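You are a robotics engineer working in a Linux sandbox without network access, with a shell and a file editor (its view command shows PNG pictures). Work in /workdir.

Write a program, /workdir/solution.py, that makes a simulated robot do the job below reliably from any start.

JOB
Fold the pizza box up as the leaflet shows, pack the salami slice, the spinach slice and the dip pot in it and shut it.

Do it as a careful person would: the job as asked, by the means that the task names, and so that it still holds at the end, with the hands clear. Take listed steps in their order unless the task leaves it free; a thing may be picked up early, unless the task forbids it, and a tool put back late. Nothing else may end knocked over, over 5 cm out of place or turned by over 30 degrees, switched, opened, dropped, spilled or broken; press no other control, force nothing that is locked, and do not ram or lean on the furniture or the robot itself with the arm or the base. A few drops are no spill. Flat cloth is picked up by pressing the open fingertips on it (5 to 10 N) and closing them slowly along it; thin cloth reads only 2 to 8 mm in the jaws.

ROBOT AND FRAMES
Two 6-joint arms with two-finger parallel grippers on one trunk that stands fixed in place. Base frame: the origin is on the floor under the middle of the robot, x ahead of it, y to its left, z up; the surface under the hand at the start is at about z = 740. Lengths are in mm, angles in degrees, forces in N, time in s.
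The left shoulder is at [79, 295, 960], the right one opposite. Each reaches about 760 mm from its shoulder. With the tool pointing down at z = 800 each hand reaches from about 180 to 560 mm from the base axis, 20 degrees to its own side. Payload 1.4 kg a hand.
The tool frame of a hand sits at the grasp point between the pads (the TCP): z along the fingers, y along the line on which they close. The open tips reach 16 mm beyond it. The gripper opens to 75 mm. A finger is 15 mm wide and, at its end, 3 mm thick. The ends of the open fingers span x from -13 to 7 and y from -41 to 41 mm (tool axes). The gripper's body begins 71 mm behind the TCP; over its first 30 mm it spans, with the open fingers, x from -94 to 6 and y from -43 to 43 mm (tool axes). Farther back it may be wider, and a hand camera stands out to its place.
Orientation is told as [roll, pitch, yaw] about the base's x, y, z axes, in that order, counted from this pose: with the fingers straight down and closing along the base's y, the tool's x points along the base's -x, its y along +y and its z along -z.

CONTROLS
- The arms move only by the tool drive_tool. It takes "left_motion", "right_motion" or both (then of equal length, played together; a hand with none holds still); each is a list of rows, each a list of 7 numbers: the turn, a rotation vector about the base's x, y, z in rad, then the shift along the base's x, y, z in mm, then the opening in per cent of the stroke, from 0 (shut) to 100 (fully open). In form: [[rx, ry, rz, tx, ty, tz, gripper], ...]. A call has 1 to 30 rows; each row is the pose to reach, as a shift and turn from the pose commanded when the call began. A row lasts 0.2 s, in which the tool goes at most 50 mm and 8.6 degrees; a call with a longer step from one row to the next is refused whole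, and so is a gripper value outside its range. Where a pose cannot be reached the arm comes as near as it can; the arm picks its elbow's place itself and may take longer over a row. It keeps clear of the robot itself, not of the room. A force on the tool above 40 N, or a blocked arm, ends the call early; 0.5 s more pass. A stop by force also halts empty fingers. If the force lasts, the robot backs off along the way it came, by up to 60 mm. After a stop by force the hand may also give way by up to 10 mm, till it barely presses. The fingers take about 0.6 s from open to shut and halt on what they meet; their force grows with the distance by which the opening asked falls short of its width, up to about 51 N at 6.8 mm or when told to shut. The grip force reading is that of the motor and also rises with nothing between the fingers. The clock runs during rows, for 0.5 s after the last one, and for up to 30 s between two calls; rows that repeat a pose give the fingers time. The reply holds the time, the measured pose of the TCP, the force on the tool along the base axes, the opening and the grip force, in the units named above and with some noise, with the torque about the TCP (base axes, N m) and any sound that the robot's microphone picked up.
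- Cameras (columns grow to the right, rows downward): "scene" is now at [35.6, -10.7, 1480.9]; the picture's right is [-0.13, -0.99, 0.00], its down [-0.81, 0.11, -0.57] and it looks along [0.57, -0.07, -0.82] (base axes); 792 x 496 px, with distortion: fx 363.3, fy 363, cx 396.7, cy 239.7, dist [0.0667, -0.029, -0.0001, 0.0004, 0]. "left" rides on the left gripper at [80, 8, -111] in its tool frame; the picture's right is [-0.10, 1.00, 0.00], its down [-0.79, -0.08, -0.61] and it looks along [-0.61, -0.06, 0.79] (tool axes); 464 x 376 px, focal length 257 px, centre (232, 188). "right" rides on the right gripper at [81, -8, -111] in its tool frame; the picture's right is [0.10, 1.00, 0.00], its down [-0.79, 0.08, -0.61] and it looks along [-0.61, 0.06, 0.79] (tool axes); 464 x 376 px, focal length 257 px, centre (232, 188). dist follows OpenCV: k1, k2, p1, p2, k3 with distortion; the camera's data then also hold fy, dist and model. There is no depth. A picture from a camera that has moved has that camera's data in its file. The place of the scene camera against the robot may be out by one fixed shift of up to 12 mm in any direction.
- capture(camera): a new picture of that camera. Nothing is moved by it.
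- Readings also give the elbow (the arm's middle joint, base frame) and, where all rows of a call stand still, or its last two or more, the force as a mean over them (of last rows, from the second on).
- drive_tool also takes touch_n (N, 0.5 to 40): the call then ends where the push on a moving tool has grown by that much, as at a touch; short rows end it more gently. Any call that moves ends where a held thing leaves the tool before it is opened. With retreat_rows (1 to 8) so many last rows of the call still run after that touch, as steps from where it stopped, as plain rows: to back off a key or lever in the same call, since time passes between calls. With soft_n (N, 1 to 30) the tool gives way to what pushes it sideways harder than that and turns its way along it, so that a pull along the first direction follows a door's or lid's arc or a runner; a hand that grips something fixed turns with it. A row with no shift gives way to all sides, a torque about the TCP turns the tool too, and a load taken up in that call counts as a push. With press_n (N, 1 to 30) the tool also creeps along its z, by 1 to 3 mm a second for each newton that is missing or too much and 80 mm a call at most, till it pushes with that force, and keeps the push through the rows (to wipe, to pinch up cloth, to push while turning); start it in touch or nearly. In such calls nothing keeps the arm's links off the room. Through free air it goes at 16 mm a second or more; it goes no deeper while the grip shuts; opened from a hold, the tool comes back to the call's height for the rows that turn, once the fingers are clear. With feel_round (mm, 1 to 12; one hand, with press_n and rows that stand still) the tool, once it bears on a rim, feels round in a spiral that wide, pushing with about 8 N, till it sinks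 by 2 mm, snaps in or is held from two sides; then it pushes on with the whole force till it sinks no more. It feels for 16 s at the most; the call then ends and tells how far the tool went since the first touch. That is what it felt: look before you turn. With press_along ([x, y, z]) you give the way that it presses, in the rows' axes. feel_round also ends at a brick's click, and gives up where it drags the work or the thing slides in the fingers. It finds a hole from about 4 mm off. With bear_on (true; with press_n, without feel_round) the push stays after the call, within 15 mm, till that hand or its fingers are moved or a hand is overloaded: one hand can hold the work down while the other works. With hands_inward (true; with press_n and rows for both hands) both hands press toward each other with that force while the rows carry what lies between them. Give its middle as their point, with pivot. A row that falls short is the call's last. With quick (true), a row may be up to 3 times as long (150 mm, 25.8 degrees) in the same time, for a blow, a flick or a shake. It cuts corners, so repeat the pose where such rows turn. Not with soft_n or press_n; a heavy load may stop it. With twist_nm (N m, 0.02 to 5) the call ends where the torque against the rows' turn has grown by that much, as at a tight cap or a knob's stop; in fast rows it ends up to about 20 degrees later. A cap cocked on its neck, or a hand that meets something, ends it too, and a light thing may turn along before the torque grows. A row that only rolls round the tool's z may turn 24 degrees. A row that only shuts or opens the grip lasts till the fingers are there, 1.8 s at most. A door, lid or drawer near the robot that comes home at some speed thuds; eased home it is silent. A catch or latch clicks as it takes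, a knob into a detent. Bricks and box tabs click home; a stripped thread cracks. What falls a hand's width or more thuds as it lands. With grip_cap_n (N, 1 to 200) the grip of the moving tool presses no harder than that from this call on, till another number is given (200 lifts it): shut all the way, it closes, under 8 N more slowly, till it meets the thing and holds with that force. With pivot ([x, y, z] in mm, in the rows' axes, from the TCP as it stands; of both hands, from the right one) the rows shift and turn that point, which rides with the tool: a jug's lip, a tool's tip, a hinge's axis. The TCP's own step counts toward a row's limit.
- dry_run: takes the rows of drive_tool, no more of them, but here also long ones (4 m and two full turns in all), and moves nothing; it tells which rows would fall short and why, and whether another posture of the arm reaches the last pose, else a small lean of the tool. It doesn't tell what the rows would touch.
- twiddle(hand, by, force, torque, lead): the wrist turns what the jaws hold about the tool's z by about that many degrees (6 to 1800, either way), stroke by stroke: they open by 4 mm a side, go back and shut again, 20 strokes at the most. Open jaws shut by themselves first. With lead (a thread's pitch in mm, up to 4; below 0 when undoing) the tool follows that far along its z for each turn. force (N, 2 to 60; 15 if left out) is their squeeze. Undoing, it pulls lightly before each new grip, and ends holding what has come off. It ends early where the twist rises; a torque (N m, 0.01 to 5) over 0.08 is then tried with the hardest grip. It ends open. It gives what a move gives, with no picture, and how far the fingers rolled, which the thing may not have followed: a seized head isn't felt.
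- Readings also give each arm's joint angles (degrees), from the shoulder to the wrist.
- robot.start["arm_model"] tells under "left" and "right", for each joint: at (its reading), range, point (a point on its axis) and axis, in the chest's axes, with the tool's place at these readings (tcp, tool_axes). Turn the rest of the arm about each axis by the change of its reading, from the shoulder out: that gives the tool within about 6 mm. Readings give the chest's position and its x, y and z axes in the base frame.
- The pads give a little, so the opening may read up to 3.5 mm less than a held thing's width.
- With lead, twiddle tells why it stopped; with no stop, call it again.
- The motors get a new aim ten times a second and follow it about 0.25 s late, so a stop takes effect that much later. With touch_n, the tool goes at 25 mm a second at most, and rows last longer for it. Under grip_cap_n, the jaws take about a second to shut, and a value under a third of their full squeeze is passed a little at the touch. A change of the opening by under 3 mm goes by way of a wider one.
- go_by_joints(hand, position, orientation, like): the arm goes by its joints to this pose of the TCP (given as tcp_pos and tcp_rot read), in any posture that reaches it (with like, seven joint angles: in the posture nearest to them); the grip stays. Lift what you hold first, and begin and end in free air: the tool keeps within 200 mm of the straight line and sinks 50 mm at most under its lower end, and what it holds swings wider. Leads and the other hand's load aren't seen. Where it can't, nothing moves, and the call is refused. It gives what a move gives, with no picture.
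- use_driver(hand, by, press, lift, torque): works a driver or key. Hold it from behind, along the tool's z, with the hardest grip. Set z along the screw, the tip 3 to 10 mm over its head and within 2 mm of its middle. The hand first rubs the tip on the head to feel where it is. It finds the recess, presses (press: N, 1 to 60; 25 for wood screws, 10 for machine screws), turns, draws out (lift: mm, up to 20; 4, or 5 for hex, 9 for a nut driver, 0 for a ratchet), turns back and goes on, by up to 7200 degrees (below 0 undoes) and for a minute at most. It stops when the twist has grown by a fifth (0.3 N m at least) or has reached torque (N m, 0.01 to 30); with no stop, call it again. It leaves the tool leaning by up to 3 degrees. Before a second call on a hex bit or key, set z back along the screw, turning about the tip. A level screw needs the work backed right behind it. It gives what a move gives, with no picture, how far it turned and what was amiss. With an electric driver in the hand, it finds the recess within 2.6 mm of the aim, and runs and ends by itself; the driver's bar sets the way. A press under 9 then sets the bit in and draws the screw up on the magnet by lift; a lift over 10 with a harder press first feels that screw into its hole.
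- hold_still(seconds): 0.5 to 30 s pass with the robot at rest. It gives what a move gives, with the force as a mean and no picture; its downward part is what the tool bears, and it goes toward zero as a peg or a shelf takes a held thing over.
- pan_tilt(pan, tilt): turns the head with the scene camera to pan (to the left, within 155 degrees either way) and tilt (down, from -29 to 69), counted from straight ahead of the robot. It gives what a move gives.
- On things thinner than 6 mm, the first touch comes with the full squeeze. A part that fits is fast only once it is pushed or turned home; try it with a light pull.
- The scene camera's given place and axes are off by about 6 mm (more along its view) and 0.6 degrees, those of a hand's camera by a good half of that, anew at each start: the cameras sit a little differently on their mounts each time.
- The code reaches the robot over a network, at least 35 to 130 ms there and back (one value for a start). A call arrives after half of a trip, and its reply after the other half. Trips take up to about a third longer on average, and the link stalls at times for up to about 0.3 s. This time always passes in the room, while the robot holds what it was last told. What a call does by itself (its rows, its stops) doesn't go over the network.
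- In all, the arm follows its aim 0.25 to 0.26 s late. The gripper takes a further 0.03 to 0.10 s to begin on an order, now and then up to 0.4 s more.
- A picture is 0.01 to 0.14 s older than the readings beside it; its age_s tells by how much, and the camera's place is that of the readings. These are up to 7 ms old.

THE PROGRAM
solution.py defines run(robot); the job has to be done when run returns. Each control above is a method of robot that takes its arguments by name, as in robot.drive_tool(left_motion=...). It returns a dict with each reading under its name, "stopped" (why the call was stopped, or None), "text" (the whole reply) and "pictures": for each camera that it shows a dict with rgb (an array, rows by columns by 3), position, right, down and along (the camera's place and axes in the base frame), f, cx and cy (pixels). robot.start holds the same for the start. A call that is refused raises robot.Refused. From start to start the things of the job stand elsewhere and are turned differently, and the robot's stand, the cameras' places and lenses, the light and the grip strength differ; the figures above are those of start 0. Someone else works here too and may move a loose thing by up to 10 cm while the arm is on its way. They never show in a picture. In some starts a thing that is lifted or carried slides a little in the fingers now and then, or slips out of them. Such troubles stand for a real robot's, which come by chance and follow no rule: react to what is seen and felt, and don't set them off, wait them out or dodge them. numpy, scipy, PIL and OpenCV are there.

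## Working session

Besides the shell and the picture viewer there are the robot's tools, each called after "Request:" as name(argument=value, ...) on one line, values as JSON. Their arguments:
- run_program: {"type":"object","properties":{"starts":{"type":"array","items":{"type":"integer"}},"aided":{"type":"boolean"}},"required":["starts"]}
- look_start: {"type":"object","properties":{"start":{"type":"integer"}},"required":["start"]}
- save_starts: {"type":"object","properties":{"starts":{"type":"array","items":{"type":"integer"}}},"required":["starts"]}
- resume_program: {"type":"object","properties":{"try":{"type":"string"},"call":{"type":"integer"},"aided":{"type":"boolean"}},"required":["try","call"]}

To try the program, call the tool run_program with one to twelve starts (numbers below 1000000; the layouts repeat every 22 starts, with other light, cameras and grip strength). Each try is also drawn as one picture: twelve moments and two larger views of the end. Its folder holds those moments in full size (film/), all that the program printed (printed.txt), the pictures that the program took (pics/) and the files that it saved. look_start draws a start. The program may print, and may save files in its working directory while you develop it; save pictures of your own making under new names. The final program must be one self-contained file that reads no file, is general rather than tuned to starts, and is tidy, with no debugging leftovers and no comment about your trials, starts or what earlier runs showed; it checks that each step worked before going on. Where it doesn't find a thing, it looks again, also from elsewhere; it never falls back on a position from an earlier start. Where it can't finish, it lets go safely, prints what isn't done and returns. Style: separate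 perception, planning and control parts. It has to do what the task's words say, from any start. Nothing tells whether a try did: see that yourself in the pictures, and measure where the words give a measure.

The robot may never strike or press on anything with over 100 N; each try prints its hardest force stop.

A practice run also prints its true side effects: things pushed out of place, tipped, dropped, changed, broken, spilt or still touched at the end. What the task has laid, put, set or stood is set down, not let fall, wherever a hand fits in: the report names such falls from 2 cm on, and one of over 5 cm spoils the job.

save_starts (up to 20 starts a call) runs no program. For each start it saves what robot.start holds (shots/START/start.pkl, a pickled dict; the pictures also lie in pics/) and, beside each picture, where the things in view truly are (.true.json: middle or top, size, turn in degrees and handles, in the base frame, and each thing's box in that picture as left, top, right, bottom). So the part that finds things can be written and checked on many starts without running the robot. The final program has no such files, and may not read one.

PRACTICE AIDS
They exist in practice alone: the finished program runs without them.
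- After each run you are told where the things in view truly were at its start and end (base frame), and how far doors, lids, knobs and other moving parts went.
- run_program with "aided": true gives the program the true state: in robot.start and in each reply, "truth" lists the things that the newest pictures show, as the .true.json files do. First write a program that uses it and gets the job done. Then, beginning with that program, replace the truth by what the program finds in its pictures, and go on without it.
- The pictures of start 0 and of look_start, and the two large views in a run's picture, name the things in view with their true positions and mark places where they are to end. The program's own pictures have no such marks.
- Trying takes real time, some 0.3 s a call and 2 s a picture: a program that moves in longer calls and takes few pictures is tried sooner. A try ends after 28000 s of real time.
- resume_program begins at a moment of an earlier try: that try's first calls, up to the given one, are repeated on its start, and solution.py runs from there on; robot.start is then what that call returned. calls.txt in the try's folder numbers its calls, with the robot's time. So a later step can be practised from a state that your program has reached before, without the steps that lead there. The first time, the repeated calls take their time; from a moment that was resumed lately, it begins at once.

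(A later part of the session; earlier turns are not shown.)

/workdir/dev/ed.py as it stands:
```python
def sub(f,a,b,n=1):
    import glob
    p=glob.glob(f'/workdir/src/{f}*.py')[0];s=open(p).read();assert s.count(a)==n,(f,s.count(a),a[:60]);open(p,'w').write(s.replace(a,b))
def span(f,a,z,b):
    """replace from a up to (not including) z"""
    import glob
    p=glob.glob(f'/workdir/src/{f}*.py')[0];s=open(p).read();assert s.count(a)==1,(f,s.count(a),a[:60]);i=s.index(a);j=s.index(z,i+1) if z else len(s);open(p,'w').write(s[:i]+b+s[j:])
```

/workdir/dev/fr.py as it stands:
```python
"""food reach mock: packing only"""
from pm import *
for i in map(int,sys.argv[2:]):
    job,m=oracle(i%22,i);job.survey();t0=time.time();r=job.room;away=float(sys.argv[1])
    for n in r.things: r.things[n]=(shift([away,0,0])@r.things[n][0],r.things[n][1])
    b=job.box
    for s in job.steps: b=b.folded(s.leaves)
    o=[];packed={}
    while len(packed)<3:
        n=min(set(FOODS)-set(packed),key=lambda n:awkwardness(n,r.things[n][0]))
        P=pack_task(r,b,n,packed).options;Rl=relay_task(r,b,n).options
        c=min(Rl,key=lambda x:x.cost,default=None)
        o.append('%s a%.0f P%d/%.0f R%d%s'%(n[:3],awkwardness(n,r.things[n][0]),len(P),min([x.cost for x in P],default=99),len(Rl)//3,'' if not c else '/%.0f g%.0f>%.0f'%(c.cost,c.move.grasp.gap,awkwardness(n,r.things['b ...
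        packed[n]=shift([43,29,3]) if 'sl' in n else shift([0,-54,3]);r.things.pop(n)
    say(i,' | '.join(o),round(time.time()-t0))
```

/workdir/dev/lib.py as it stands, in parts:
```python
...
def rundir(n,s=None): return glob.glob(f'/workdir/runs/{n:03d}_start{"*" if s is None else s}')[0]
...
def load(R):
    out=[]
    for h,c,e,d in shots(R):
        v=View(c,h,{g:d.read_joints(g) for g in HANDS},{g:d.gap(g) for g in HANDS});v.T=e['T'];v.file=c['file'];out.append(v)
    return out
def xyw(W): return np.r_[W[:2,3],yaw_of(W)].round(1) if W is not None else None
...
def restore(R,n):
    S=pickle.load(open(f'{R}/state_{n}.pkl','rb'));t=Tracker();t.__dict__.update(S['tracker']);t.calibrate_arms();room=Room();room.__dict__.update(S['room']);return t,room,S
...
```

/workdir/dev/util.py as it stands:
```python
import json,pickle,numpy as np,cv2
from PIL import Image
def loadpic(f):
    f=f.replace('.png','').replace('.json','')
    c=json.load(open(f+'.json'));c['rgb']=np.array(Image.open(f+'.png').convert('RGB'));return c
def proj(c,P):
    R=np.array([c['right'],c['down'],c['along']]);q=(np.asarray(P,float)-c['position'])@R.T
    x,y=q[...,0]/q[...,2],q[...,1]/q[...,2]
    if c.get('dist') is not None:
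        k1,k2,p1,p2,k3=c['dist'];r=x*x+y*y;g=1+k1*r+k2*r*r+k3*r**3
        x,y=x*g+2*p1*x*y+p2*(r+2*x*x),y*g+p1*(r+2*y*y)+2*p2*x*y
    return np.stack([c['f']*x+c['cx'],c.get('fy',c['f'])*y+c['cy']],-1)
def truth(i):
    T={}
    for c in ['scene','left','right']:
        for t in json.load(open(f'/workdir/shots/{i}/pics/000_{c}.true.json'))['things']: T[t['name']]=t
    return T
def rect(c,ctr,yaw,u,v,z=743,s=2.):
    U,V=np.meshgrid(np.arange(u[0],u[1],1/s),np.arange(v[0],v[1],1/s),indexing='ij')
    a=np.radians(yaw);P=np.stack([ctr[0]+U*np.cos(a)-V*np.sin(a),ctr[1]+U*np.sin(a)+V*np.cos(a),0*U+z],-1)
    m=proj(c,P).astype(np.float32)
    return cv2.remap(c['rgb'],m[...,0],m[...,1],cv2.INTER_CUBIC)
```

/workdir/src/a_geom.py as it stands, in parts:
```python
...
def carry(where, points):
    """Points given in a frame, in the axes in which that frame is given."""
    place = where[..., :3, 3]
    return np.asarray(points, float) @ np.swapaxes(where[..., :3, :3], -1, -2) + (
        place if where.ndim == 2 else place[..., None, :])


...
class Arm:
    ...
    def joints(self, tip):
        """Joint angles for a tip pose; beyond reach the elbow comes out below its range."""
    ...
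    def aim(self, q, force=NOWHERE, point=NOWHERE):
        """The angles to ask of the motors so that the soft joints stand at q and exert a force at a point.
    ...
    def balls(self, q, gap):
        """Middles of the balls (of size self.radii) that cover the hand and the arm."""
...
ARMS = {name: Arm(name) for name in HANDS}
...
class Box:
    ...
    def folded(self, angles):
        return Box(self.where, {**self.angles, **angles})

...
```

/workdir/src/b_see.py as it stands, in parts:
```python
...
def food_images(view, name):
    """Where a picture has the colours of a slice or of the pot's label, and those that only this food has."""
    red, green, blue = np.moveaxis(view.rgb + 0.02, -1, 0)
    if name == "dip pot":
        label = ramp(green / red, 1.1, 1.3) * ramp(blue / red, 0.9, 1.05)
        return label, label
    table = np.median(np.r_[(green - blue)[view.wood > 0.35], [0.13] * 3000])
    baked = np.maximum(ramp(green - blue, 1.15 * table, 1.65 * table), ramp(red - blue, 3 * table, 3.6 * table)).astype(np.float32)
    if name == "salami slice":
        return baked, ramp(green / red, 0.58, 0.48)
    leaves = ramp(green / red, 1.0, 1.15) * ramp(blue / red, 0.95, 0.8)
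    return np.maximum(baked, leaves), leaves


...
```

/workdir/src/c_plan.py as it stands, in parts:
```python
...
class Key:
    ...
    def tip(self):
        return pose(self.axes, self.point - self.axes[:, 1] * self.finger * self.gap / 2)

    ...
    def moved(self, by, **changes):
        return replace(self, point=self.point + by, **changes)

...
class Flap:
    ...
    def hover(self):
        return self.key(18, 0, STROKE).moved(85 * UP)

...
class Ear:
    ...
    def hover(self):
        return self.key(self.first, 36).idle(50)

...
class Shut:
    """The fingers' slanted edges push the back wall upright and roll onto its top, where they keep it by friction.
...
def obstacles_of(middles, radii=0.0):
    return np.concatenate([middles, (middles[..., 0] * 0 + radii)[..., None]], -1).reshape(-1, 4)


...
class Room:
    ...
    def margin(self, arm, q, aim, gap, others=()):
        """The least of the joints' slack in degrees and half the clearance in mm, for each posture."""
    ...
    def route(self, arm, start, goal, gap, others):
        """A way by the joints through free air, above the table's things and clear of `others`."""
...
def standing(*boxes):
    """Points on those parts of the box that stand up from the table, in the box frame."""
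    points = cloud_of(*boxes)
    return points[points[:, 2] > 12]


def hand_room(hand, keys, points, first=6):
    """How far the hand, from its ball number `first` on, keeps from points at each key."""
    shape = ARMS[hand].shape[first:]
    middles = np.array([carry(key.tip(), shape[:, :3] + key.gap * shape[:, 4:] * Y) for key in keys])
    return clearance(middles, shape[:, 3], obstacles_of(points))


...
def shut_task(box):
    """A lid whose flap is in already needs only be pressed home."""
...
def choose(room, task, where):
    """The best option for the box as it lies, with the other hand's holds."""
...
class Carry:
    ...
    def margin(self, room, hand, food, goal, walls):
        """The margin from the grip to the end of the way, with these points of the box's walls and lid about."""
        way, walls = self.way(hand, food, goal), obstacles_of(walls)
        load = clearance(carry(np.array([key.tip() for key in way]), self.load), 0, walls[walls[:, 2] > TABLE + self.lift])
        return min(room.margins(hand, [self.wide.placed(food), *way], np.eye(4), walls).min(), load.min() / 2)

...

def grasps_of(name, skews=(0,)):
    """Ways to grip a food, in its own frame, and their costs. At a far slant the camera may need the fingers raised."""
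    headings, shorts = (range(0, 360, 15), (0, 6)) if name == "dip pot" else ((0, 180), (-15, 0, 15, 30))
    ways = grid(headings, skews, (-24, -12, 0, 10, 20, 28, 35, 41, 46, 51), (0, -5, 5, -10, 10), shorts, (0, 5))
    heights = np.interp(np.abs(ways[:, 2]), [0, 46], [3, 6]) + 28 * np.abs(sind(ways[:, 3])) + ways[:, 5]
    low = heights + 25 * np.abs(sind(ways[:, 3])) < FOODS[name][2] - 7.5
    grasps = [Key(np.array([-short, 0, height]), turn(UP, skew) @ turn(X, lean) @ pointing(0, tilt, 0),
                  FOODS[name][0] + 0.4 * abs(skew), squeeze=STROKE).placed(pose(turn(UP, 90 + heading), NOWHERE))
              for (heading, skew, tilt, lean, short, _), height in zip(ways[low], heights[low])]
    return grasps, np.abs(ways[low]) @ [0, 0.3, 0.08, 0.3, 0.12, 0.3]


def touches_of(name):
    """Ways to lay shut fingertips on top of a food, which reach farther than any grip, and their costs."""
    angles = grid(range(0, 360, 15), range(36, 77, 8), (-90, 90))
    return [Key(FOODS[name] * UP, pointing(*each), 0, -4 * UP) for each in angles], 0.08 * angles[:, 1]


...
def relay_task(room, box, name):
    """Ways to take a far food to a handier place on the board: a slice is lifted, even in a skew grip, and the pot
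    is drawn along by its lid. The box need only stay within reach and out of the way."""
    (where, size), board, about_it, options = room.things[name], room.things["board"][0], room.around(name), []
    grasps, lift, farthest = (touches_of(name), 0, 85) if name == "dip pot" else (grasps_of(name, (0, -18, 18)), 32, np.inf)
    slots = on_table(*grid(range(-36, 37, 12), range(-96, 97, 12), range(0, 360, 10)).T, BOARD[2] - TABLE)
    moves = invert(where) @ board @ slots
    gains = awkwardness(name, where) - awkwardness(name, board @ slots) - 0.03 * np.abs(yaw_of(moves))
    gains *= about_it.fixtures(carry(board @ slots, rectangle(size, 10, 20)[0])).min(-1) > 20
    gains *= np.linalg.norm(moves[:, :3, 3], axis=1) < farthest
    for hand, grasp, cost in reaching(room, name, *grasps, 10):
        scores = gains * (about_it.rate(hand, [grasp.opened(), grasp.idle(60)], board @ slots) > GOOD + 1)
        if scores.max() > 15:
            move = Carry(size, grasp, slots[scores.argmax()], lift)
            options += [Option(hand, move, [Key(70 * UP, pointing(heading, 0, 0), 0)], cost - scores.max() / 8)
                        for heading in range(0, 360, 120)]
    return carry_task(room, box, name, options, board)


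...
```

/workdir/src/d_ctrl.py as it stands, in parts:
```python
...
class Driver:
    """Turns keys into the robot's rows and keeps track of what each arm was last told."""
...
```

```bash
cd /workdir/dev; cat > /tmp/e.py <<'EOF'
from ed import *
sub('c','def grasps_of(name, skews=(0,)):','def grasps_of(name, skews=(0,), shorts=(-15, 0, 15, 30)):')
sub('c','else ((0, 180), (-15, 0, 15, 30))','else ((0, 180), shorts)')
sub('c','''    grasps, lift, farthest = (touches_of(name), 0, 85) if name == "dip pot" else (grasps_of(name, (0, -18, 18)), 32, np.inf)
''','''    if name == "dip pot":
        grasps, lift, farthest = touches_of(name), 0, 85
    else:
        grasps, lift, farthest = grasps_of(name, (0, -13, 13, -24, 24), (0, 20, 40)), 32, np.inf
''')
EOF
./py /tmp/e.py; (./py fr.py 20 9 11 12 20 4 > /tmp/f0 & ./py fr.py 35 9 11 12 20 4 > /tmp/f1; wait); cat /tmp/f0 /tmp/f1 | sed 's/|.*|/|/'; cat > /tmp/t.py <<'EOF'
from lib import *
for R in sorted(glob.glob('/workdir/runs/091_*')):
    n=sorted(int(f.split('_')[-1][:-4]) for f in glob.glob(R+'/state_*'))[-1];t,room,S=restore(R,n)
    print(R[-2:],*[(h[0],(a.stand[:3,3]-a.base).round().tolist(),a.offsets.round(1).tolist()) for h,a in ARMS.items()])
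EOF
./py /tmp/t.py
```

```text
9 dip a503 P50/0 R20/-1 g0>470 | sal a747 P0/99 R2/-5 g60>470 9
11 dip a529 P67/2 R20/0 g0>507 | sal a750 P0/99 R7/-7 g55>541 9
12 dip a572 P66/2 R20/-1 g0>545 | sal a752 P0/99 R0 6
20 dip a596 P37/3 R14/-3 g0>547 | sal a737 P0/99 R11/-7 g50>575 7
4 dip a511 P74/0 R20/-1 g0>479 | sal a712 P0/99 R10/-18 g60>479 11
9 dip a517 P58/0 R20/-1 g0>484 | sal a763 P0/99 R0 8
11 dip a544 P61/2 R20/0 g0>522 | sal a764 P0/99 R0 8
12 dip a587 P42/2 R20/-1 g0>559 | sal a766 P0/99 R0 6
20 dip a611 P33/3 R10/-3 g0>562 | sal a750 P0/99 R0 5
4 dip a525 P80/1 R20/-1 g0>492 | sal a727 P0/99 R10/-16 g60>492 9
45 ('l', [-4.0, -4.0, 1.0], [-0.0, 0.1, 0.4, -1.0, 1.8, -0.7]) ('r', [19.0, 1.0, -4.0], [0.3, -0.4, 0.1, 4.0, -0.1, -2.4])
48 ('l', [7.0, 0.0, -2.0], [-0.5, 0.4, -0.3, 2.8, -0.2, 1.4]) ('r', [-16.0, -2.0, -1.0], [-0.2, 0.1, -1.1, -2.9, -1.3, 0.6])
49 ('l', [6.0, 3.0, -1.0], [-0.4, 0.1, 0.0, 1.9, -1.1, 1.8]) ('r', [-9.0, -3.0, -1.0], [-0.0, -0.2, -0.3, -1.9, -1.1, 0.7])
51 ('l', [15.0, 5.0, -2.0], [0.1, 0.2, 0.4, 2.6, -1.9, 1.6]) ('r', [-7.0, 3.0, 0.0], [0.0, 0.2, -0.1, -1.3, 1.6, -1.4])
52 ('l', [-19.0, -0.0, 2.0], [-0.4, -0.3, -0.3, -4.4, -1.2, -2.7]) ('r', [2.0, 1.0, -3.0], [0.0, 0.3, -0.5, 1.0, 0.7, -0.1])
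53 ('l', [9.0, 2.0, -2.0], [0.0, 0.3, -0.0, 1.9, -0.7, 0.7]) ('r', [13.0, 3.0, -3.0], [0.1, 0.2, -0.5, 4.2, 1.9, 0.8])
54 ('l', [-10.0, 1.0, 1.0], [-0.3, 0.2, -0.1, -2.5, -1.1, -0.6]) ('r', [7.0, 3.0, -3.0], [0.1, 0.5, -0.4, 2.2, 0.8, -2.5])
56 ('l', [-5.0, 1.0, 1.0], [-0.4, 0.2, -0.2, -1.3, -1.5, -2.1]) ('r', [-7.0, 4.0, -0.0], [0.1, -0.2, -0.2, -1.0, 1.8, -0.6])
66 ('l', [1.0, 2.0, 0.0], [-0.5, 0.3, 0.4, -0.2, -1.9, -2.9]) ('r', [5.0, -0.0, -2.0], [-0.2, 0.1, -0.2, 1.5, -0.4, -0.5])
68 ('l', [-9.0, -2.0, 0.0], [0.0, 0.5, -0.2, -1.6, 1.3, 0.1]) ('r', [13.0, -1.0, -4.0], [0.4, 0.1, -0.5, 3.0, 0.1, 0.3])
72 ('l', [-4.0, -6.0, 1.0], [0.2, -0.1, 0.3, -1.2, 2.4, -2.7]) ('r', [13.0, -2.0, -4.0], [0.4, 0.5, -0.4, 2.8, -0.7, -2.3])
79 ('l', [7.0, 1.0, -1.0], [-0.4, 0.1, -0.1, 1.9, -1.0, -1.3]) ('r', [16.0, -2.0, -5.0], [-0.0, 0.5, -0.5, 4.4, -0.6, 1.1])
```

```bash
cd /workdir/dev; ./lf 91 51 1059 | grep -v "^R " | cut -c1-190 | head -60
```

```text
== 1059 pack3 clock 2626
== 1059 pack3 clock 2626
A left 5.1 cost 6.0 0s
1069 l g0/41 F2,9,1 @45,323,44 pb=373,100,11 lfe=91 l=16 lf=90
1070 l g0/41 F3,-1,1 @-18,-58,28 r g0/43 F-2,-2,2 @73,-204,46 pb=387,244,-20 ls=88 lfe=90 lbe=94 bw=19 rbe=91 l=63
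M 1076 r0/122~0 r0/47~0 r56/61~0 r44/55~0 r53/60~0 r44/50~0 r53/60~0 r44/50~0 err 4,-3,-0.9 bw 90(19) l 14(63) lf 5(90)
1077 r g36/0 F-1,-3,-2 @31,-236,317 ls=89 wt=76 right hand out of reach, approached as far as the arm can: row 4 (row 4: joint 4 at its end (1 is at the shoulder); short 
PRINT Trying to shut the lid: a move ended early: out of reach.
1085 lf=76
M 1085 l147/203~1 l232/273~4 l160/209~0 l232/272~1 l159/207~0 l232/273~1 err 0,-0,-0.6 bw 19(19) l 63(63) lf 5(76) llw 83(90)
== 1085 pack3 clock 2711
ST 11.2 430,160,20.0
SL left [-92.23398151 -40.          31.49101984] 9 430,160,20.0
1090 l g2/56 F0,0,1 @-92,-40,31 bw=18
1091 l g24/0 F-1,2,0 @-92,-40,98 pb=430,164,20 l=62
M 1095 l112/145~0 l131/164~0 err 0,-2,-0.4 lf 5(76) llw 83(90)
A left 11.2 cost 2.0 10s
1106 l g0/38 F-1,4,11 @0,106,41 r g0/43 F-2,-3,1 @-1,-101,37 pb=431,161,19 bw=91 rbe=94 l=68
1107 l g0/39 F-1,4,11 @-1,106,41 r g0/43 F0,1,-2 @-2,-143,93 pb=432,161,19 iw=103
1108 r g75/0 F-2,0,-1 @-49,-81,273 pb=432,160,19
M 1111 r162/168~0 r124/141~2 r162/168~0 r124/141~2 r163/169~0 r124/141~2 err 1,-2,0.1 l 69(68) lf 77(76) rlw 112(101)
1112 r g36/0 F-2,1,1 @54,-149,74 pb=433,158,19
1115 l g0/39 F0,5,11 @0,107,40 r g35/0 F1,-3,2 @59,-97,29 pb=433,157,19 bw=90 rbe=91 l=77 lf=104
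1116 l g0/38 F-6,3,16 @1,9,69 r g36/0 F1,0,0 @60,-97,25 bw=86 l=82 rlw=102 lf=102
1117 l g0/38 F-3,0,13 @0,8,68 r g36/0 F4,0,-1 @14,-125,93 pb=434,157,19 rlw=107 lf=91
1118 bw=88 l=92 rlw=139 lf=88
1119 l g0/38 F0,0,-1 @-1,9,120 rlw=140
1120 r g36/0 F2,0,0 @-269,-383,331 lbe=90 rbe=89
M 1124 l122/177~0 l175/223~7 l122/176~0 l175/223~7 l121/176~0 l177/223~7 err -1,-2,-0.6 bw 87(88) l 95(92) lf 77(88) rlw 112(140)
== 1124 pack3 clock 2862
== 1124 pack3 clock 2862
A left 16.4 cost 1.0 0s
1127 l g0/38 F-2,3,3 @3,-53,53 lf=87
1131 rlw=141
M 1133 l96/151~0 l157/228~2 l95/150~0 l153/228~1 l96/151~0 l153/226~2 err 3,-2,-0.5 bw 87(88) l 95(92) lf 77(87) rlw 112(141)
PRINT The box is folded, packed and shut.
```

```bash
cd /workdir/dev; ALL=1 ./lf 91 51 1050 1072 | cut -c1-170; sed -n '1065,1072p' ../runs/091_start51/calls.txt | cut -c1-200; for s in 54 56 68 72 79; do echo "--- $s"; n=$(grep -m1 "== .*pack3" ../runs/091_start$s/log.txt | cut -d' ' -f2); ./lf 91 $s $n | grep -E "^(==|PRINT|TROUBLE|M|A|ST)" | cut -c1-150 | sed -E 's/ [lr][0-9]+\/[0-9]+~[0-9]+//g'; done
```

```text
1050 r g50/10 F4,5,-1 @0,-56,71
1051 r g50/10 F-1,-1,0 @2,-53,13
1052 r g58/0 F-1,-2,-1 @-1,-55,88
1053 r g75/0 F1,1,0 @7,-26,144
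1055 r g75/0 F1,0,1 @-149,-395,335
1056 l g75/0 F1,1,0 @-86,35,112
M 1057 r138/143~1 l119/190~3 err 0,-2,-0.9
1058 l g75/0 F-1,1,1 @9,-27,146
F 1059 dip 1 384,68,170.1 err -0,0,80.1
== 1059 pack3 clock 2626
== 1059 pack3 clock 2626
A left 5.1 cost 6.0 0s
1060 l g75/0 F1,-1,1 @-13,192,327
1061 r g0/42 F0,0,0 @-1,-149,101
R 1062 r24/24~0 err 0,-2,-0.9
1063 r g0/42 F-3,0,2 @-1,-118,41
1064 r g0/42 F0,0,2 @0,-118,37
1065 r g0/42 F0,0,0 @-1,-116,38
1066 r g0/42 F1,-1,-1 @-5,-117,34
1067 r g0/42 F0,-1,0 @-3,-118,37
1068 r g0/42 F0,0,0 @-1,-106,40
1069 l g0/41 F2,9,1 @45,323,44 pb=373,100,11 lfe=91 l=16 lf=90
1070 l g0/41 F3,-1,1 @-18,-58,28 r g0/43 F-2,-2,2 @73,-204,46 pb=387,244,-20 ls=88 lfe=90 lbe=94 bw=19 rbe=91 l=63
1071 l g0/41 F2,-1,3 @-19,-58,27 r g0/43 F1,3,-2 @75,-205,45
1072 l g0/41 F1,0,4 @-20,-57,27 r g0/42 F-1,0,0 @100,-247,96
1065 2637.9 s drive_tool
1066 2638.7 s drive_tool
1067 2639.5 s drive_tool
1068 2640.4 s drive_tool
1069 2644.3 s drive_tool
1070 2650.9 s drive_tool
1071 2651.7 s drive_tool
1072 2653.9 s drive_tool
--- 54
== 1155 pack3 clock 2978
== 1155 pack3 clock 2978
A left 7.3 cost 2.0 0s
M 1171 err 0,-0,0.2 l 55(55) lf 59(60)
M 1183 err 1,1,-0.5 bw 87(88) l 106(94) lf 59(86)
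== 1183 pack3 clock 3087
== 1183 pack3 clock 3087
A right 19.4 cost 1.0 0s
M 1192 err 1,1,-0.3 bw 87(88) l 97(94) lf 59(86)
PRINT The box is folded, packed and shut.
--- 56
== 1195 pack3 clock 3119
== 1195 pack3 clock 3119
ST 8.8 390,120,30.0
TROUBLE the box is not where it was
== 1198 pack3 clock 3133
M 1202 err 1,0,-0.2 bw 34(34) l 29(28)
ST 8.8 390,120,30.0
M 1212 err -1,0,-0.0
A left 8.9 cost 0.0 10s
M 1228 err 0,1,-0.2 l 54(54) lf 52(53)
M 1241 err 2,1,-0.2 bw 87(88) l 106(94) lf 52(86)
== 1241 pack3 clock 3295
== 1241 pack3 clock 3295
A left 17.8 cost 1.0 0s
M 1252 err 2,2,-0.4 bw 88(88) l 94(94) lf 47(86)
PRINT The box is folded, packed and shut.
--- 68
== 901 pack3 clock 2332
== 901 pack3 clock 2332
A left 9.2 cost 2.0 0s
M 914 err 0,4,0.5 l 55(54) lf 55(55)
M 926 err 0,3,0.6 bw 88(88) l 93(94) lf 67(86)
== 926 pack3 clock 2438
== 926 pack3 clock 2438
A right 18.8 cost 1.0 0s
M 935 err 2,3,0.5 bw 87(88) l 95(94) lf 68(86)
PRINT The box is folded, packed and shut.
--- 72
== 1098 pack3 clock 2826
== 1098 pack3 clock 2826
A left 5.1 cost 0.0 0s
M 1112 err 1,2,0.0 l 53(53) lf 61(60)
M 1125 err 0,3,1.0 bw 87(87) l 89(88) lf 71(90)
== 1125 pack3 clock 2933
== 1125 pack3 clock 2933
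A left 16.9 cost 1.0 0s
M 1136 err 1,2,0.9 bw 87(88) l 107(94) lf 71(86)
PRINT The box is folded, packed and shut.
--- 79
== 966 pack3 clock 2586
== 966 pack3 clock 2586
A left 6.9 cost 2.0 0s
M 983 err -0,1,-0.2 l 55(55) lf 55(56)
M 995 err 2,0,-0.1 bw 86(88) l 106(93) lf 55(87)
== 995 pack3 clock 2700
== 995 pack3 clock 2700
A right 20.0 cost 1.0 0s
M 1004 err 2,1,-0.2 bw 87(88) l 96(94) lf 62(86)
PRINT The box is folded, packed and shut.
```

```bash
cd /workdir/dev; cat > /tmp/t.py <<'EOF'
from lib import *
R=rundir(91,51);t,room,S=restore(R,1059);b=t.box
print({n:(round(a),round(S['T'][n]['now'])) for n,a in b.angles.items() if 'lid' in n or 'back' in n},xyw(b.where))
o=choose(room,shut_task(b),b.where);m=o.move;print(o.hand,m.tilt,m.hover.point,[k.point.round() for k in m.push[:3]])
W=standing(b);W=W[W[:,2]>45]
print(hand_room('left',[m.hover,*m.push[:10]],W,0))
for bw,l in((27,22),(30,25),(33,28),(38,34),(27,35),(38,22)):
  c=b.folded({'back wall':bw,'lid':l});W=standing(c);W=W[W[:,2]>55]
  for tilt in(-30,0,30):
    m=Shut(tilt,np.interp(bw+l,[45,60,90],[125,72,0]));a,n=m.push[:2]
    print(bw,l,tilt,hand_room('left',[m.hover,*[a.moved((n.point-a.point)*s) for s in(0,.25,.5,.75,1)],*m.push[3:12:2]],W,0).round())
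L=pickle.load(open(R+'/log.pkl','rb'))
for e in L:
    if e['n'] in(1068,1069): d=Driver.__new__(Driver);d.reply=e['o'];print(d.joints('left'));q=d.joints('left') if e['n']==1068 else q;qr=d.joints('right')
A=ARMS['left'];g=A.joints(b.where@o.move.hover.tip());ob=np.vstack([obstacles_of(ARMS['right'].balls(qr,0),A.radii),obstacles_of(carry(b.where,standing(b)),4)])
way=room.route(A,q,g,0,ob);print(g,room.margin(A,way,A.aim(way),0,ob).round())
EOF
./py /tmp/t.py; ./lf 91 51 890 930 | cut -c1-150
```

```text
{'back wall': (32, 33), 'lid': (27, 27), 'lid flap': (58, 58), 'right back ear': (84, 84), 'right lid wing': (101, 101), 'left back ear': (88, 89), 'left lid wing': (91, 90)} [372.9 117.9  10.1]
left 30 [  5.   260.68  37.  ] [array([  5., 236.,  17.]), array([  5., 141.,  12.]), array([  5., 134.,  22.])]
[ 28.24  18.23 -17.46 -28.66 -23.39 -23.82 -26.71 -25.82 -18.58  -8.75  -0.05]
27 22 -30 [ 22.  17.   0.  -7. -24. -21. -27.  -8.  -3.   2.  -4.]
27 22 0 [ 29.  18.  -0.  -0. -25. -22. -16.   1.   6.  -1.  -4.]
27 22 30 [ 22.  17.   0.  -7. -24. -22. -26.  -8.   4.   1.  -7.]
30 25 -30 [ 27.  18.  -1.  -1. -17. -27. -23. -24.  -5.  -2.   4.]
30 25 0 [ 32.  24.   0.  -0. -11. -29. -29. -16.  -2.   4.   9.]
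30 25 30 [ 27.  18.  -1.  -1. -17. -27. -26. -25.  -6.   4.   0.]
33 28 -30 [ 28.  18.   1.  -1.  -7. -17. -26. -23. -22.  -3.  -1.]
33 28 0 [ 35.  23.   7.  -7.   0. -21. -23. -30. -15.  -4.   5.]
33 28 30 [ 28.  18.   1.  -1.  -7. -17. -28. -26. -24.  -4.  -3.]
38 34 -30 [ 38.  20.   6.  -4.  -6.  -5. -19. -21. -23. -26.  -9.]
38 34 0 [ 45.  29.  15.   2.  -5.   2. -16. -23. -23. -25.  -6.]
38 34 30 [ 38.  20.   6.  -4.  -6.  -5. -19. -21. -24. -25. -10.]
27 35 -30 [ 25.  13.  -2.   1. -11. -18. -27. -22. -20.  -4.  -0.]
27 35 0 [ 33.  20.   3.  -6.  -3. -24. -22. -30. -18.  -2.   5.]
27 35 30 [ 25.  13.  -2.   1. -11. -18. -26. -26. -20.  -2.  -6.]
38 22 -30 [ 33.  21.   4.  -2.  -5. -17. -28. -23. -24.  -4.  -2.]
38 22 0 [ 39.  29.  10.  -8.   1. -19. -26. -27. -14.  -6.   3.]
38 22 30 [ 33.  21.   4.  -2.  -5. -17. -28. -26. -25.  -6.   0.]
[ -0.41 -20.35 100.64  69.85  89.76  -0.12]
[ -44.61   14.66  150.52   -1.22   41.09 -106.78]
[ -42.91   15.14  152.83    5.88   36.41 -105.77] [12. 12. 13.  2. -1. -2.  0. -1. -2. -5. -2.  1.  7. 11.]
M 892 l256/265~0 l234/243~1 l255/265~0 l234/243~1 err -2,-1,-0.8 rlw 102(101)
== 892 raise the lid clock 2153
ST 8.1 310,200,180.0
SL left [-92.21484352  40.          31.4914821 ] 9 310,200,180.0
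R 894 l108/126~0 err -2,-1,-0.7
897 l g2/56 F0,1,1 @-94,40,31 pb=580,124,61
898 l g24/0 F1,0,0 @-87,39,96 pb=316,198,180
M 904 l97/97~0 r167/234~2 err 0,1,-0.6
A right 8.0 cost 0.0 41s
R 907 l67/120~0 err 0,1,-0.9
908 l g0/40 F1,-1,20 @2,1,5 lbe=85
909 r g0/40 F0,1,1 @7,369,69 wt=77
R 910 r115/173~1 err -1,2,-0.6
916 l g0/40 F2,-2,19 @1,2,5 r g0/40 F1,2,1 @0,168,65 pb=316,201,180 bw=11 l=59
917 l g0/39 F1,-2,19 @1,2,5 r g0/39 F1,2,2 @-1,156,15 bw=8 l=53
918 l g0/39 F0,-7,20 @1,4,5 r g0/40 F1,3,2 @0,92,61 lbe=89 bw=88 rbe=89 l=43
919 l g0/39 F0,-2,20 @1,2,5 r g0/39 F-1,-1,-2 @4,371,70 bw=33 rbe=84 l=28
920 l g0/39 F1,-1,-2 @3,4,71 pb=316,200,180
M 925 l283/325~1 l130/143~4 l280/323~0 l130/143~4 l280/324~0 l131/142~4 err -1,-0,-0.5 bw 34(33) l 27(28)
== 925 pack0 clock 2271
M 929 l113/119~0 l179/251~0 l198/204~0 l177/250~0 l196/202~0 l176/252~0 err -0,1,-0.8 fw 90(90) wt 3(77) iw 103(102)
== 929 pack0 clock 2290
```

```bash
cd /workdir/runs; grep -l "pack1" */log.txt | wc -l; grep -H "not in the jaws\|is not where it was" 0[789]*/log.txt | grep -v "the ear" | cut -c1-130 | sort | uniq -c | head -40; grep -H "thud" 0[789]*/log.txt | cut -c1-200 | head; sed -n '/^def find_shape/,$p' ../src/b_see.py
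```

```text
19
      2 071_start2/log.txt:PRINT Trying to roll the front wall: the box is not where it was.
      1 074_start2/log.txt:TROUBLE the spinach slice is not where it was
      1 076_start2/log.txt:PRINT Trying to shut the lid: the box is not where it was.
      1 077_start2/log.txt:PRINT Trying to shut the lid: the box is not where it was.
      1 081_start2/log.txt:PRINT Not done: pack the spinach slice, and what comes after it (the spinach slice is not where it was).
      1 081_start2/log.txt:TROUBLE the box is not where it was
      1 081_start2/log.txt:TROUBLE the food is not in the jaws
      3 081_start2/log.txt:TROUBLE the spinach slice is not where it was
      1 082_start2/log.txt:PRINT Not done: pack the spinach slice, and what comes after it (the food is not in the jaws).
      2 082_start2/log.txt:TROUBLE the food is not in the jaws
      2 082_start2/log.txt:TROUBLE the spinach slice is not where it was
      1 083_start2/log.txt:PRINT Trying to shut the lid: the box is not where it was.
      1 088_start24/log.txt:PRINT Trying to roll the front wall: the box is not where it was.
      1 088_start25/log.txt:PRINT Trying to raise the lid: the box is not where it was.
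      2 088_start35/log.txt:PRINT Trying to raise the lid: the box is not where it was.
      1 088_start37/log.txt:TROUBLE the box is not where it was
      1 088_start37/log.txt:TROUBLE the food is not in the jaws
      1 089_start33/log.txt:TROUBLE the box is not where it was
      1 089_start44/log.txt:PRINT Trying to raise the lid: the box is not where it was.
      1 089_start50/log.txt:TROUBLE the box is not where it was
      1 091_start48/log.txt:PRINT Trying to roll the front wall: the box is not where it was.
      1 091_start51/log.txt:TROUBLE the box is not where it was
      1 091_start51/log.txt:TROUBLE the salami slice is not where it was
      1 091_start56/log.txt:TROUBLE the box is not where it was
      1 091_start79/log.txt:TROUBLE the dip pot is not where it was
      1 095_start0/log.txt:PRINT Trying to fold the right lid wing: the box is not where it was.
      1 095_start12/log.txt:PRINT Trying to fold the right lid wing: the box is not where it was.
088_start24/log.txt:337 r g75/0 F-1,0,-1 @228,-260,177 pb=415,-363,149 heard: thud
def find_shape(views, image, rim, inward, around, spans, doubt):
    """The place of a large shape, sought coarsely and then finely, or None."""
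    for step, reach in ((16, 12), (4, 5)):
        around, score = search_shape([(view, image(view), rim, reach * inward) for view in views], around, spans, step, doubt)
        spans = np.minimum(spans, (24, 24, 8))
    return around if score > 4 else None


def find_board(views, around, spans):
    return find_shape(views, lambda view: -view.wood - view.white, *rectangle(BOARD, BOARD[2], 30), around, spans, 0.15)


def find_fixtures(views, box):
    """The table's near right corner and the leaflet's foot (x along them, y away from the robot), and the board."""
    for view in views:
        for panel in PANELS.values():
            view.hide(carry(box.where, panel.corners))
    wall = find_shape(views, lambda view: 0.2 * view.wood - view.grey, grid([0], np.arange(-180, 181, 15), [0]), -X,
                      on_table(600, -350, -67), (240, 240, 39), 0.3)
    if wall is None:
        return None, None, None
    rows = (invert(wall) @ box.where)[1, 3] - np.arange(0, 400, 5)
    ground = grid(np.arange(-1000, -10, 15), rows, [0]).reshape(-1, len(rows), 3)
    woodiness = sum(((view.read(view.wood, pixels) - 0.4) * view.shows(pixels)).sum(0)
                    for view in views for pixels in [view.project(ground, wall)])
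    corner = wall @ shift(rows[np.cumsum(woodiness - 0.1).argmax()] * Y)
    foot, side = grid(np.arange(-195, 196, 30), [0], [0]), np.arange(20, 150, 30)[:, None] * LEAFLET_FACE
    leaflet = find_shape(views, lambda view: view.white, np.vstack([foot, side - 210 * X, side + 210 * X]),
                         np.repeat([LEAFLET_FACE, X, -X], [len(foot), len(side), len(side)], 0),
                         corner @ shift([-580, 440, 0]), (360, 180, 25), 0.3)
    return corner, leaflet, find_board(views, corner @ shift([-220, 250, 0]), (200, 280, 90))


def food_images(view, name):
    """Where a picture has the colours of a slice or of the pot's label, and those that only this food has."""
    red, green, blue = np.moveaxis(view.rgb + 0.02, -1, 0)
    if name == "dip pot":
        label = ramp(green / red, 1.1, 1.3) * ramp(blue / red, 0.9, 1.05)
        return label, label
    table = np.median(np.r_[(green - blue)[view.wood > 0.35], [0.13] * 3000])
    baked = np.maximum(ramp(green - blue, 1.15 * table, 1.65 * table), ramp(red - blue, 3 * table, 3.6 * table)).astype(np.float32)
    if name == "salami slice":
        return baked, ramp(green / red, 0.58, 0.48)
    leaves = ramp(green / red, 1.0, 1.15) * ramp(blue / red, 0.95, 0.8)
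    return np.maximum(baked, leaves), leaves


SLICE = np.vstack([grid([-24.5, 24.5], [-56, 52], [0, 17]), grid([-24, 24], [54], [15]), grid([-22, 22], [48], [20])])
LABEL = turn(UP, np.arange(0, 360, 10)) @ [21, 0, 24]


def silhouette(view, solid, where, reach):
    """Points round a convex solid as a view shows it, and steps into it."""
    pixels = view.project(solid, where)
    hull = cv2.convexHull(pixels.astype(np.float32), returnPoints=False)[:, 0]
    hull = np.r_[hull, hull[0]]
    lengths = np.r_[0, np.cumsum(np.linalg.norm(np.diff(pixels[hull], axis=0), axis=1))]
    rim = np.column_stack([np.interp(np.linspace(0, lengths[-1], 50), lengths, axis) for axis in solid[hull].T])
    across = unit(np.cross(np.gradient(rim, axis=0), rim - view.rays(view.centre, where)[0]) + 1e-9)
    return rim, reach * across * np.sign((across * (solid.mean(0) - rim)).sum(1))[:, None]


def find_food(views, name, around, span, support):
    """The pose of a food's underside within `span` of `around`, or None. `support` tells how high things lie at a place."""
    solid, swing = (LABEL, 0) if name == "dip pot" else (SLICE, 90)
    marks = grid([-12, -6, 0, 6, 12], np.linspace(-0.3, 0.3, 9) * FOODS[name][1], [solid[1, 2]])
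    images = [food_images(view, name) for view in views]

    def fit(start, reach, spans, step):
        return search_shape([(view, shape, *silhouette(view, solid, start, reach)) for view, (shape, _) in zip(views, images)],
                            start, spans, step, 0.15)

    rim, inward = rectangle(FOODS[name], solid[1, 2], 12) if swing else (LABEL, -unit(LABEL * [1, 1, 0]))
    probes = [probe for view, (shape, own) in zip(views, images) for probe in ((view, shape, rim, 7 * inward), (view, own, marks + 25 * X, -25 * X))]
    around = search_shape(probes, on_table(*around[:2, 3], yaw_of(around), support(around)), (span, span, swing), 8, 0.15)[0]
    starts = [fit(around @ on_table(0, 0, flip, -TABLE), 4, (24, 24, swing / 8), 4)[0] for flip in {0, 2 * swing}]
    where, score = max((fit(start, 2, (4, 4, swing / 40), 1) for start in starts), key=lambda found: found[1])
    pixels = [view.project(marks, where) for view in views]
    marked = max((view.read(own, at) * view.shows(at)).mean() for view, (_, own), at in zip(views, images, pixels))
    return where if score > 5 and marked > 0.1 else None
```

```bash
cd /workdir; sed -n 1,94p src/a_geom.py | grep -v "^$"; sed -n 261,275p src/a_geom.py; sed -n '/^class Box/,$p' src/a_geom.py
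```

```text
"""Folds a pizza box from its flat blank, packs two slices and a dip pot in it and shuts it.
Parts: geometry and models, perception, planning, control, and the job itself.
Lengths are in mm, angles in degrees, forces in N. Poses are 4 x 4 matrices.
The box frame lies on the table under the middle of the box's floor:
x to the box's right, y toward the lid, z up.
"""
import contextlib
import copy
import itertools
import re
from dataclasses import dataclass, field, replace
import cv2
import numpy as np
from scipy.optimize import least_squares
from scipy.sparse.csgraph import dijkstra
from scipy.spatial import KDTree
from scipy.spatial.distance import cdist
from scipy.spatial.transform import Rotation
# =====================================================================================
# Geometry and models
# =====================================================================================
X, Y, UP = np.eye(3)
NOWHERE = np.zeros(3)
HANDS = ("left", "right")
TABLE = 740.0
def sind(angle):
    return np.sin(np.radians(angle))
def cosd(angle):
    return np.cos(np.radians(angle))
def atand(rise, run):
    return np.degrees(np.arctan2(rise, run))
def unit(vector):
    vector = np.asarray(vector, float)
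    return vector / np.linalg.norm(vector, axis=-1, keepdims=True)
def turn(axis, angle):
    """Rotation matrix about an axis; an array of angles gives an array of matrices."""
    cross = np.cross(np.eye(3), unit(axis))
    angle = np.asarray(angle, float)[..., None, None]
    return np.eye(3) + sind(angle) * cross + (1 - cosd(angle)) * (cross @ cross)
def from_vector(degrees):
    return Rotation.from_rotvec(degrees, degrees=True).as_matrix()
def to_vector(matrix):
    return Rotation.from_matrix(matrix).as_rotvec(degrees=True)
def frame(z, x):
    """Axes with the given z, and x as near as may be to the given one."""
    z, x = unit(z), np.asarray(x, float)
    x = unit(x - z * (x @ z))
    return np.column_stack([x, np.cross(z, x), z])
def pose(axes, place):
    axes, place = np.asarray(axes), np.asarray(place)
    result = np.zeros(np.broadcast_shapes(axes.shape[:-2], place.shape[:-1]) + (4, 4))
    result[..., :3, :3], result[..., :3, 3], result[..., 3, 3] = axes, place, 1
    return result
def shift(vector):
    return pose(np.eye(3), vector)
def about(point, axes):
    """A turn about a point."""
    return pose(axes, point - axes @ point)
def on_table(x, y, yaw, height=0.0):
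    return pose(turn(UP, yaw), np.stack(np.broadcast_arrays(x, y, TABLE + height), -1))
def yaw_of(matrix):
    return atand(matrix[..., 1, 0], matrix[..., 0, 0])

    def outside(self, points):
        """About how far points lie outside the panel."""
        return (points @ self.normals.T - self.levels).max(-1)

    def meet(self, eye, rays):
        """How far along each ray it meets the panel, and on which of its faces."""
        speeds = self.normals @ rays.T + 1e-9
        depths = (self.levels - self.normals @ eye)[:, None] / speeds
        entries = np.where(speeds < 0, depths, -np.inf)
        entry = entries.max(0)
        hit = (entry > 0) & (entry < np.where(speeds > 0, depths, np.inf).min(0))
        return np.where(hit, entry, np.inf), entries.argmax(0)


class Box:
    """Where the box lies and how far each crease is folded."""
    where: np.ndarray
    angles: dict = field(default_factory=lambda: dict.fromkeys(PANELS, 0.0))

    def folded(self, angles):
        return Box(self.where, {**self.angles, **angles})

    def sprung(self, names, share):
        return self.folded({name: share * self.angles[name] for name in names})

    def frames(self):
        """For each panel, the move from its place in the flat blank to its place in the box frame."""
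        frames = {"": np.eye(4)}
        for name, panel in PANELS.items():
            frames[name] = frames[panel.parent]
            if self.angles[name]:
                frames[name] = frames[name] @ about(panel.crease, turn(panel.axis, self.angles[name]))
        del frames[""]
        return frames

    def cloud(self, names=PANELS):
        """Points on panels, in the box frame."""
        frames = self.frames()
        return np.vstack([carry(frames[name], PANELS[name].spots) for name in names])

    def meet(self, eye, rays, names=PANELS):
        """How far along each ray (box frame) it meets the box, and how white that looks there:
        1 on a lit face, 0.5 on one in shadow, 0 on a brown cut edge."""
        frames = self.frames()
        nearest, white = np.full(len(rays), np.inf), np.zeros(len(rays))
        for name in names:
            panel, axes = PANELS[name], frames[name][:3, :3]
            depth, face = panel.meet(carry(invert(frames[name]), eye), rays @ axes)
            low = eye[2] + np.minimum(depth, 1e4) * rays[:, 2] < 10
            lit = (panel.normals @ axes[2])[face] > np.where(low, 0.5, -0.2)
            white = np.where(depth < nearest, ~panel.cut[face] * (0.5 + 0.5 * lit), white)
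            nearest = np.minimum(depth, nearest)
        return nearest, white
```

```bash
cd /workdir/dev; for s in 48 51 53 54 56 66 68 72 79; do echo "$s: $(grep -E "^(==|SL)" ../runs/091_start$s/log.txt | sed -E 's/^== [0-9]+ (fold the |roll the |raise the )?//; s/ clock.*//; s/^SL (.)[a-z]* \[.*\] ([0-9]) (.*)\.[0-9]/[\1\2 \3]/' | uniq | sed -E '/^\[/!s/([a-z])[a-z]* ?/\1/g' | tr '\n' ' ')"; done; cat > /tmp/t.py <<'EOF'
from lib import *
L=pickle.load(open(rundir(91,48)+'/log.pkl','rb'));last=None
for e in L:
    t=e['T'].get('leaflet');v=(tuple(t['centre']),t['yaw'])
    if v!=last: print(e['n'],v)
    last=v
EOF
./py /tmp/t.py
```

```text
48: ls [l9 310,160,60] ls rs iw lfe rfe [l9 250,160,40] fw [l9 330,100,40] lbe [l9 390,120,70] lbe [l9 370,140,90] rbe lf [l9 210,320,30] lf llw [l9 390,160,110] [l9 350,220,150] [l9 290,220,180] llw rlw [l9 370,200,140] [l9 390,120,70] [l9 330,40,20] rlw l [l9 410,160,120] [l9 410,160,130] [l9 410,160,120] 
51: ls rs iw lfe rfe fw lbe [l9 430,180,60] rbe lf [l9 590,120,60] lf llw rlw l [l9 310,200,180] p0 p1 [l9 390,140,120] [l9 370,120,10] p2 p3 [l9 430,160,20] p3 
53: ls rs iw [l9 330,140,30] iw lfe rfe fw lbe [l9 430,60,30] lbe [l9 510,120,50] rbe lf [l9 590,100,60] lf llw rlw l [l9 510,80,30] p0 p1 p2 
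54: ls rs iw [l9 350,160,50] iw lfe rfe fw lbe [l9 450,100,50] rbe lf [l9 410,60,20] lf llw rlw [l9 390,60,20] rlw l [l9 370,180,120] [l9 350,200,120] [l9 310,240,180] [l9 310,220,180] l p0 [l9 390,180,120] [l9 430,80,30] p1 p2 [l9 390,60,30] p3 
56: ls rs iw [l9 350,160,50] iw lfe rfe fw lbe [r9 470,60,40] lbe rbe lf [l9 450,40,30] lf llw rlw l [l9 450,200,130] [l9 410,200,170] [l9 390,200,180] l p0 [l9 390,140,30] p1 [l9 390,120,160] p2 [l9 390,120,140] p2 p3 [l9 390,120,30] p3 [l9 390,120,30] p3 
66: ls rs iw lfe rfe fw lbe [l9 450,100,50] rbe [l9 370,180,50] lf [l9 270,340,30] lf llw [l9 230,340,10] llw rlw [l9 310,100,20] [l9 390,-20,10] rlw l [l9 410,140,110] [l9 410,160,160] l p0 p1 
68: ls rs iw [l9 350,160,50] iw lfe rfe fw lbe [r9 470,60,40] lbe rbe lf [l9 410,0,20] llw [l9 450,40,30] llw rlw l [l9 390,-20,10] p0 [l9 390,40,10] p1 p2 p3 
72: ls rs iw [l9 350,180,70] iw lfe rfe [l9 390,180,40] fw lbe [l9 410,40,20] lbe [l9 450,80,60] rbe [l9 410,60,20] lf llw [l9 410,20,10] llw rlw l [l9 470,160,120] [l9 470,180,160] l p0 [l9 430,120,120] p1 p2 [l9 430,120,30] p3 
79: ls rs iw [l9 350,160,70] iw lfe rfe [l9 390,140,40] fw lbe [l9 450,60,30] lbe [l9 430,20,20] rbe lf llw rlw l [l9 430,0,20] p0 [l9 450,40,20] p0 p1 [l9 430,80,20] p2 [l9 410,160,20] p2 [l9 410,80,20] p3 
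0 ((475.0, 394.0, 873.0), -42.0)
670 ((480.0, 399.0, 873.0), -41.0)
680 ((492.0, 426.0, 873.0), -38.0)
```

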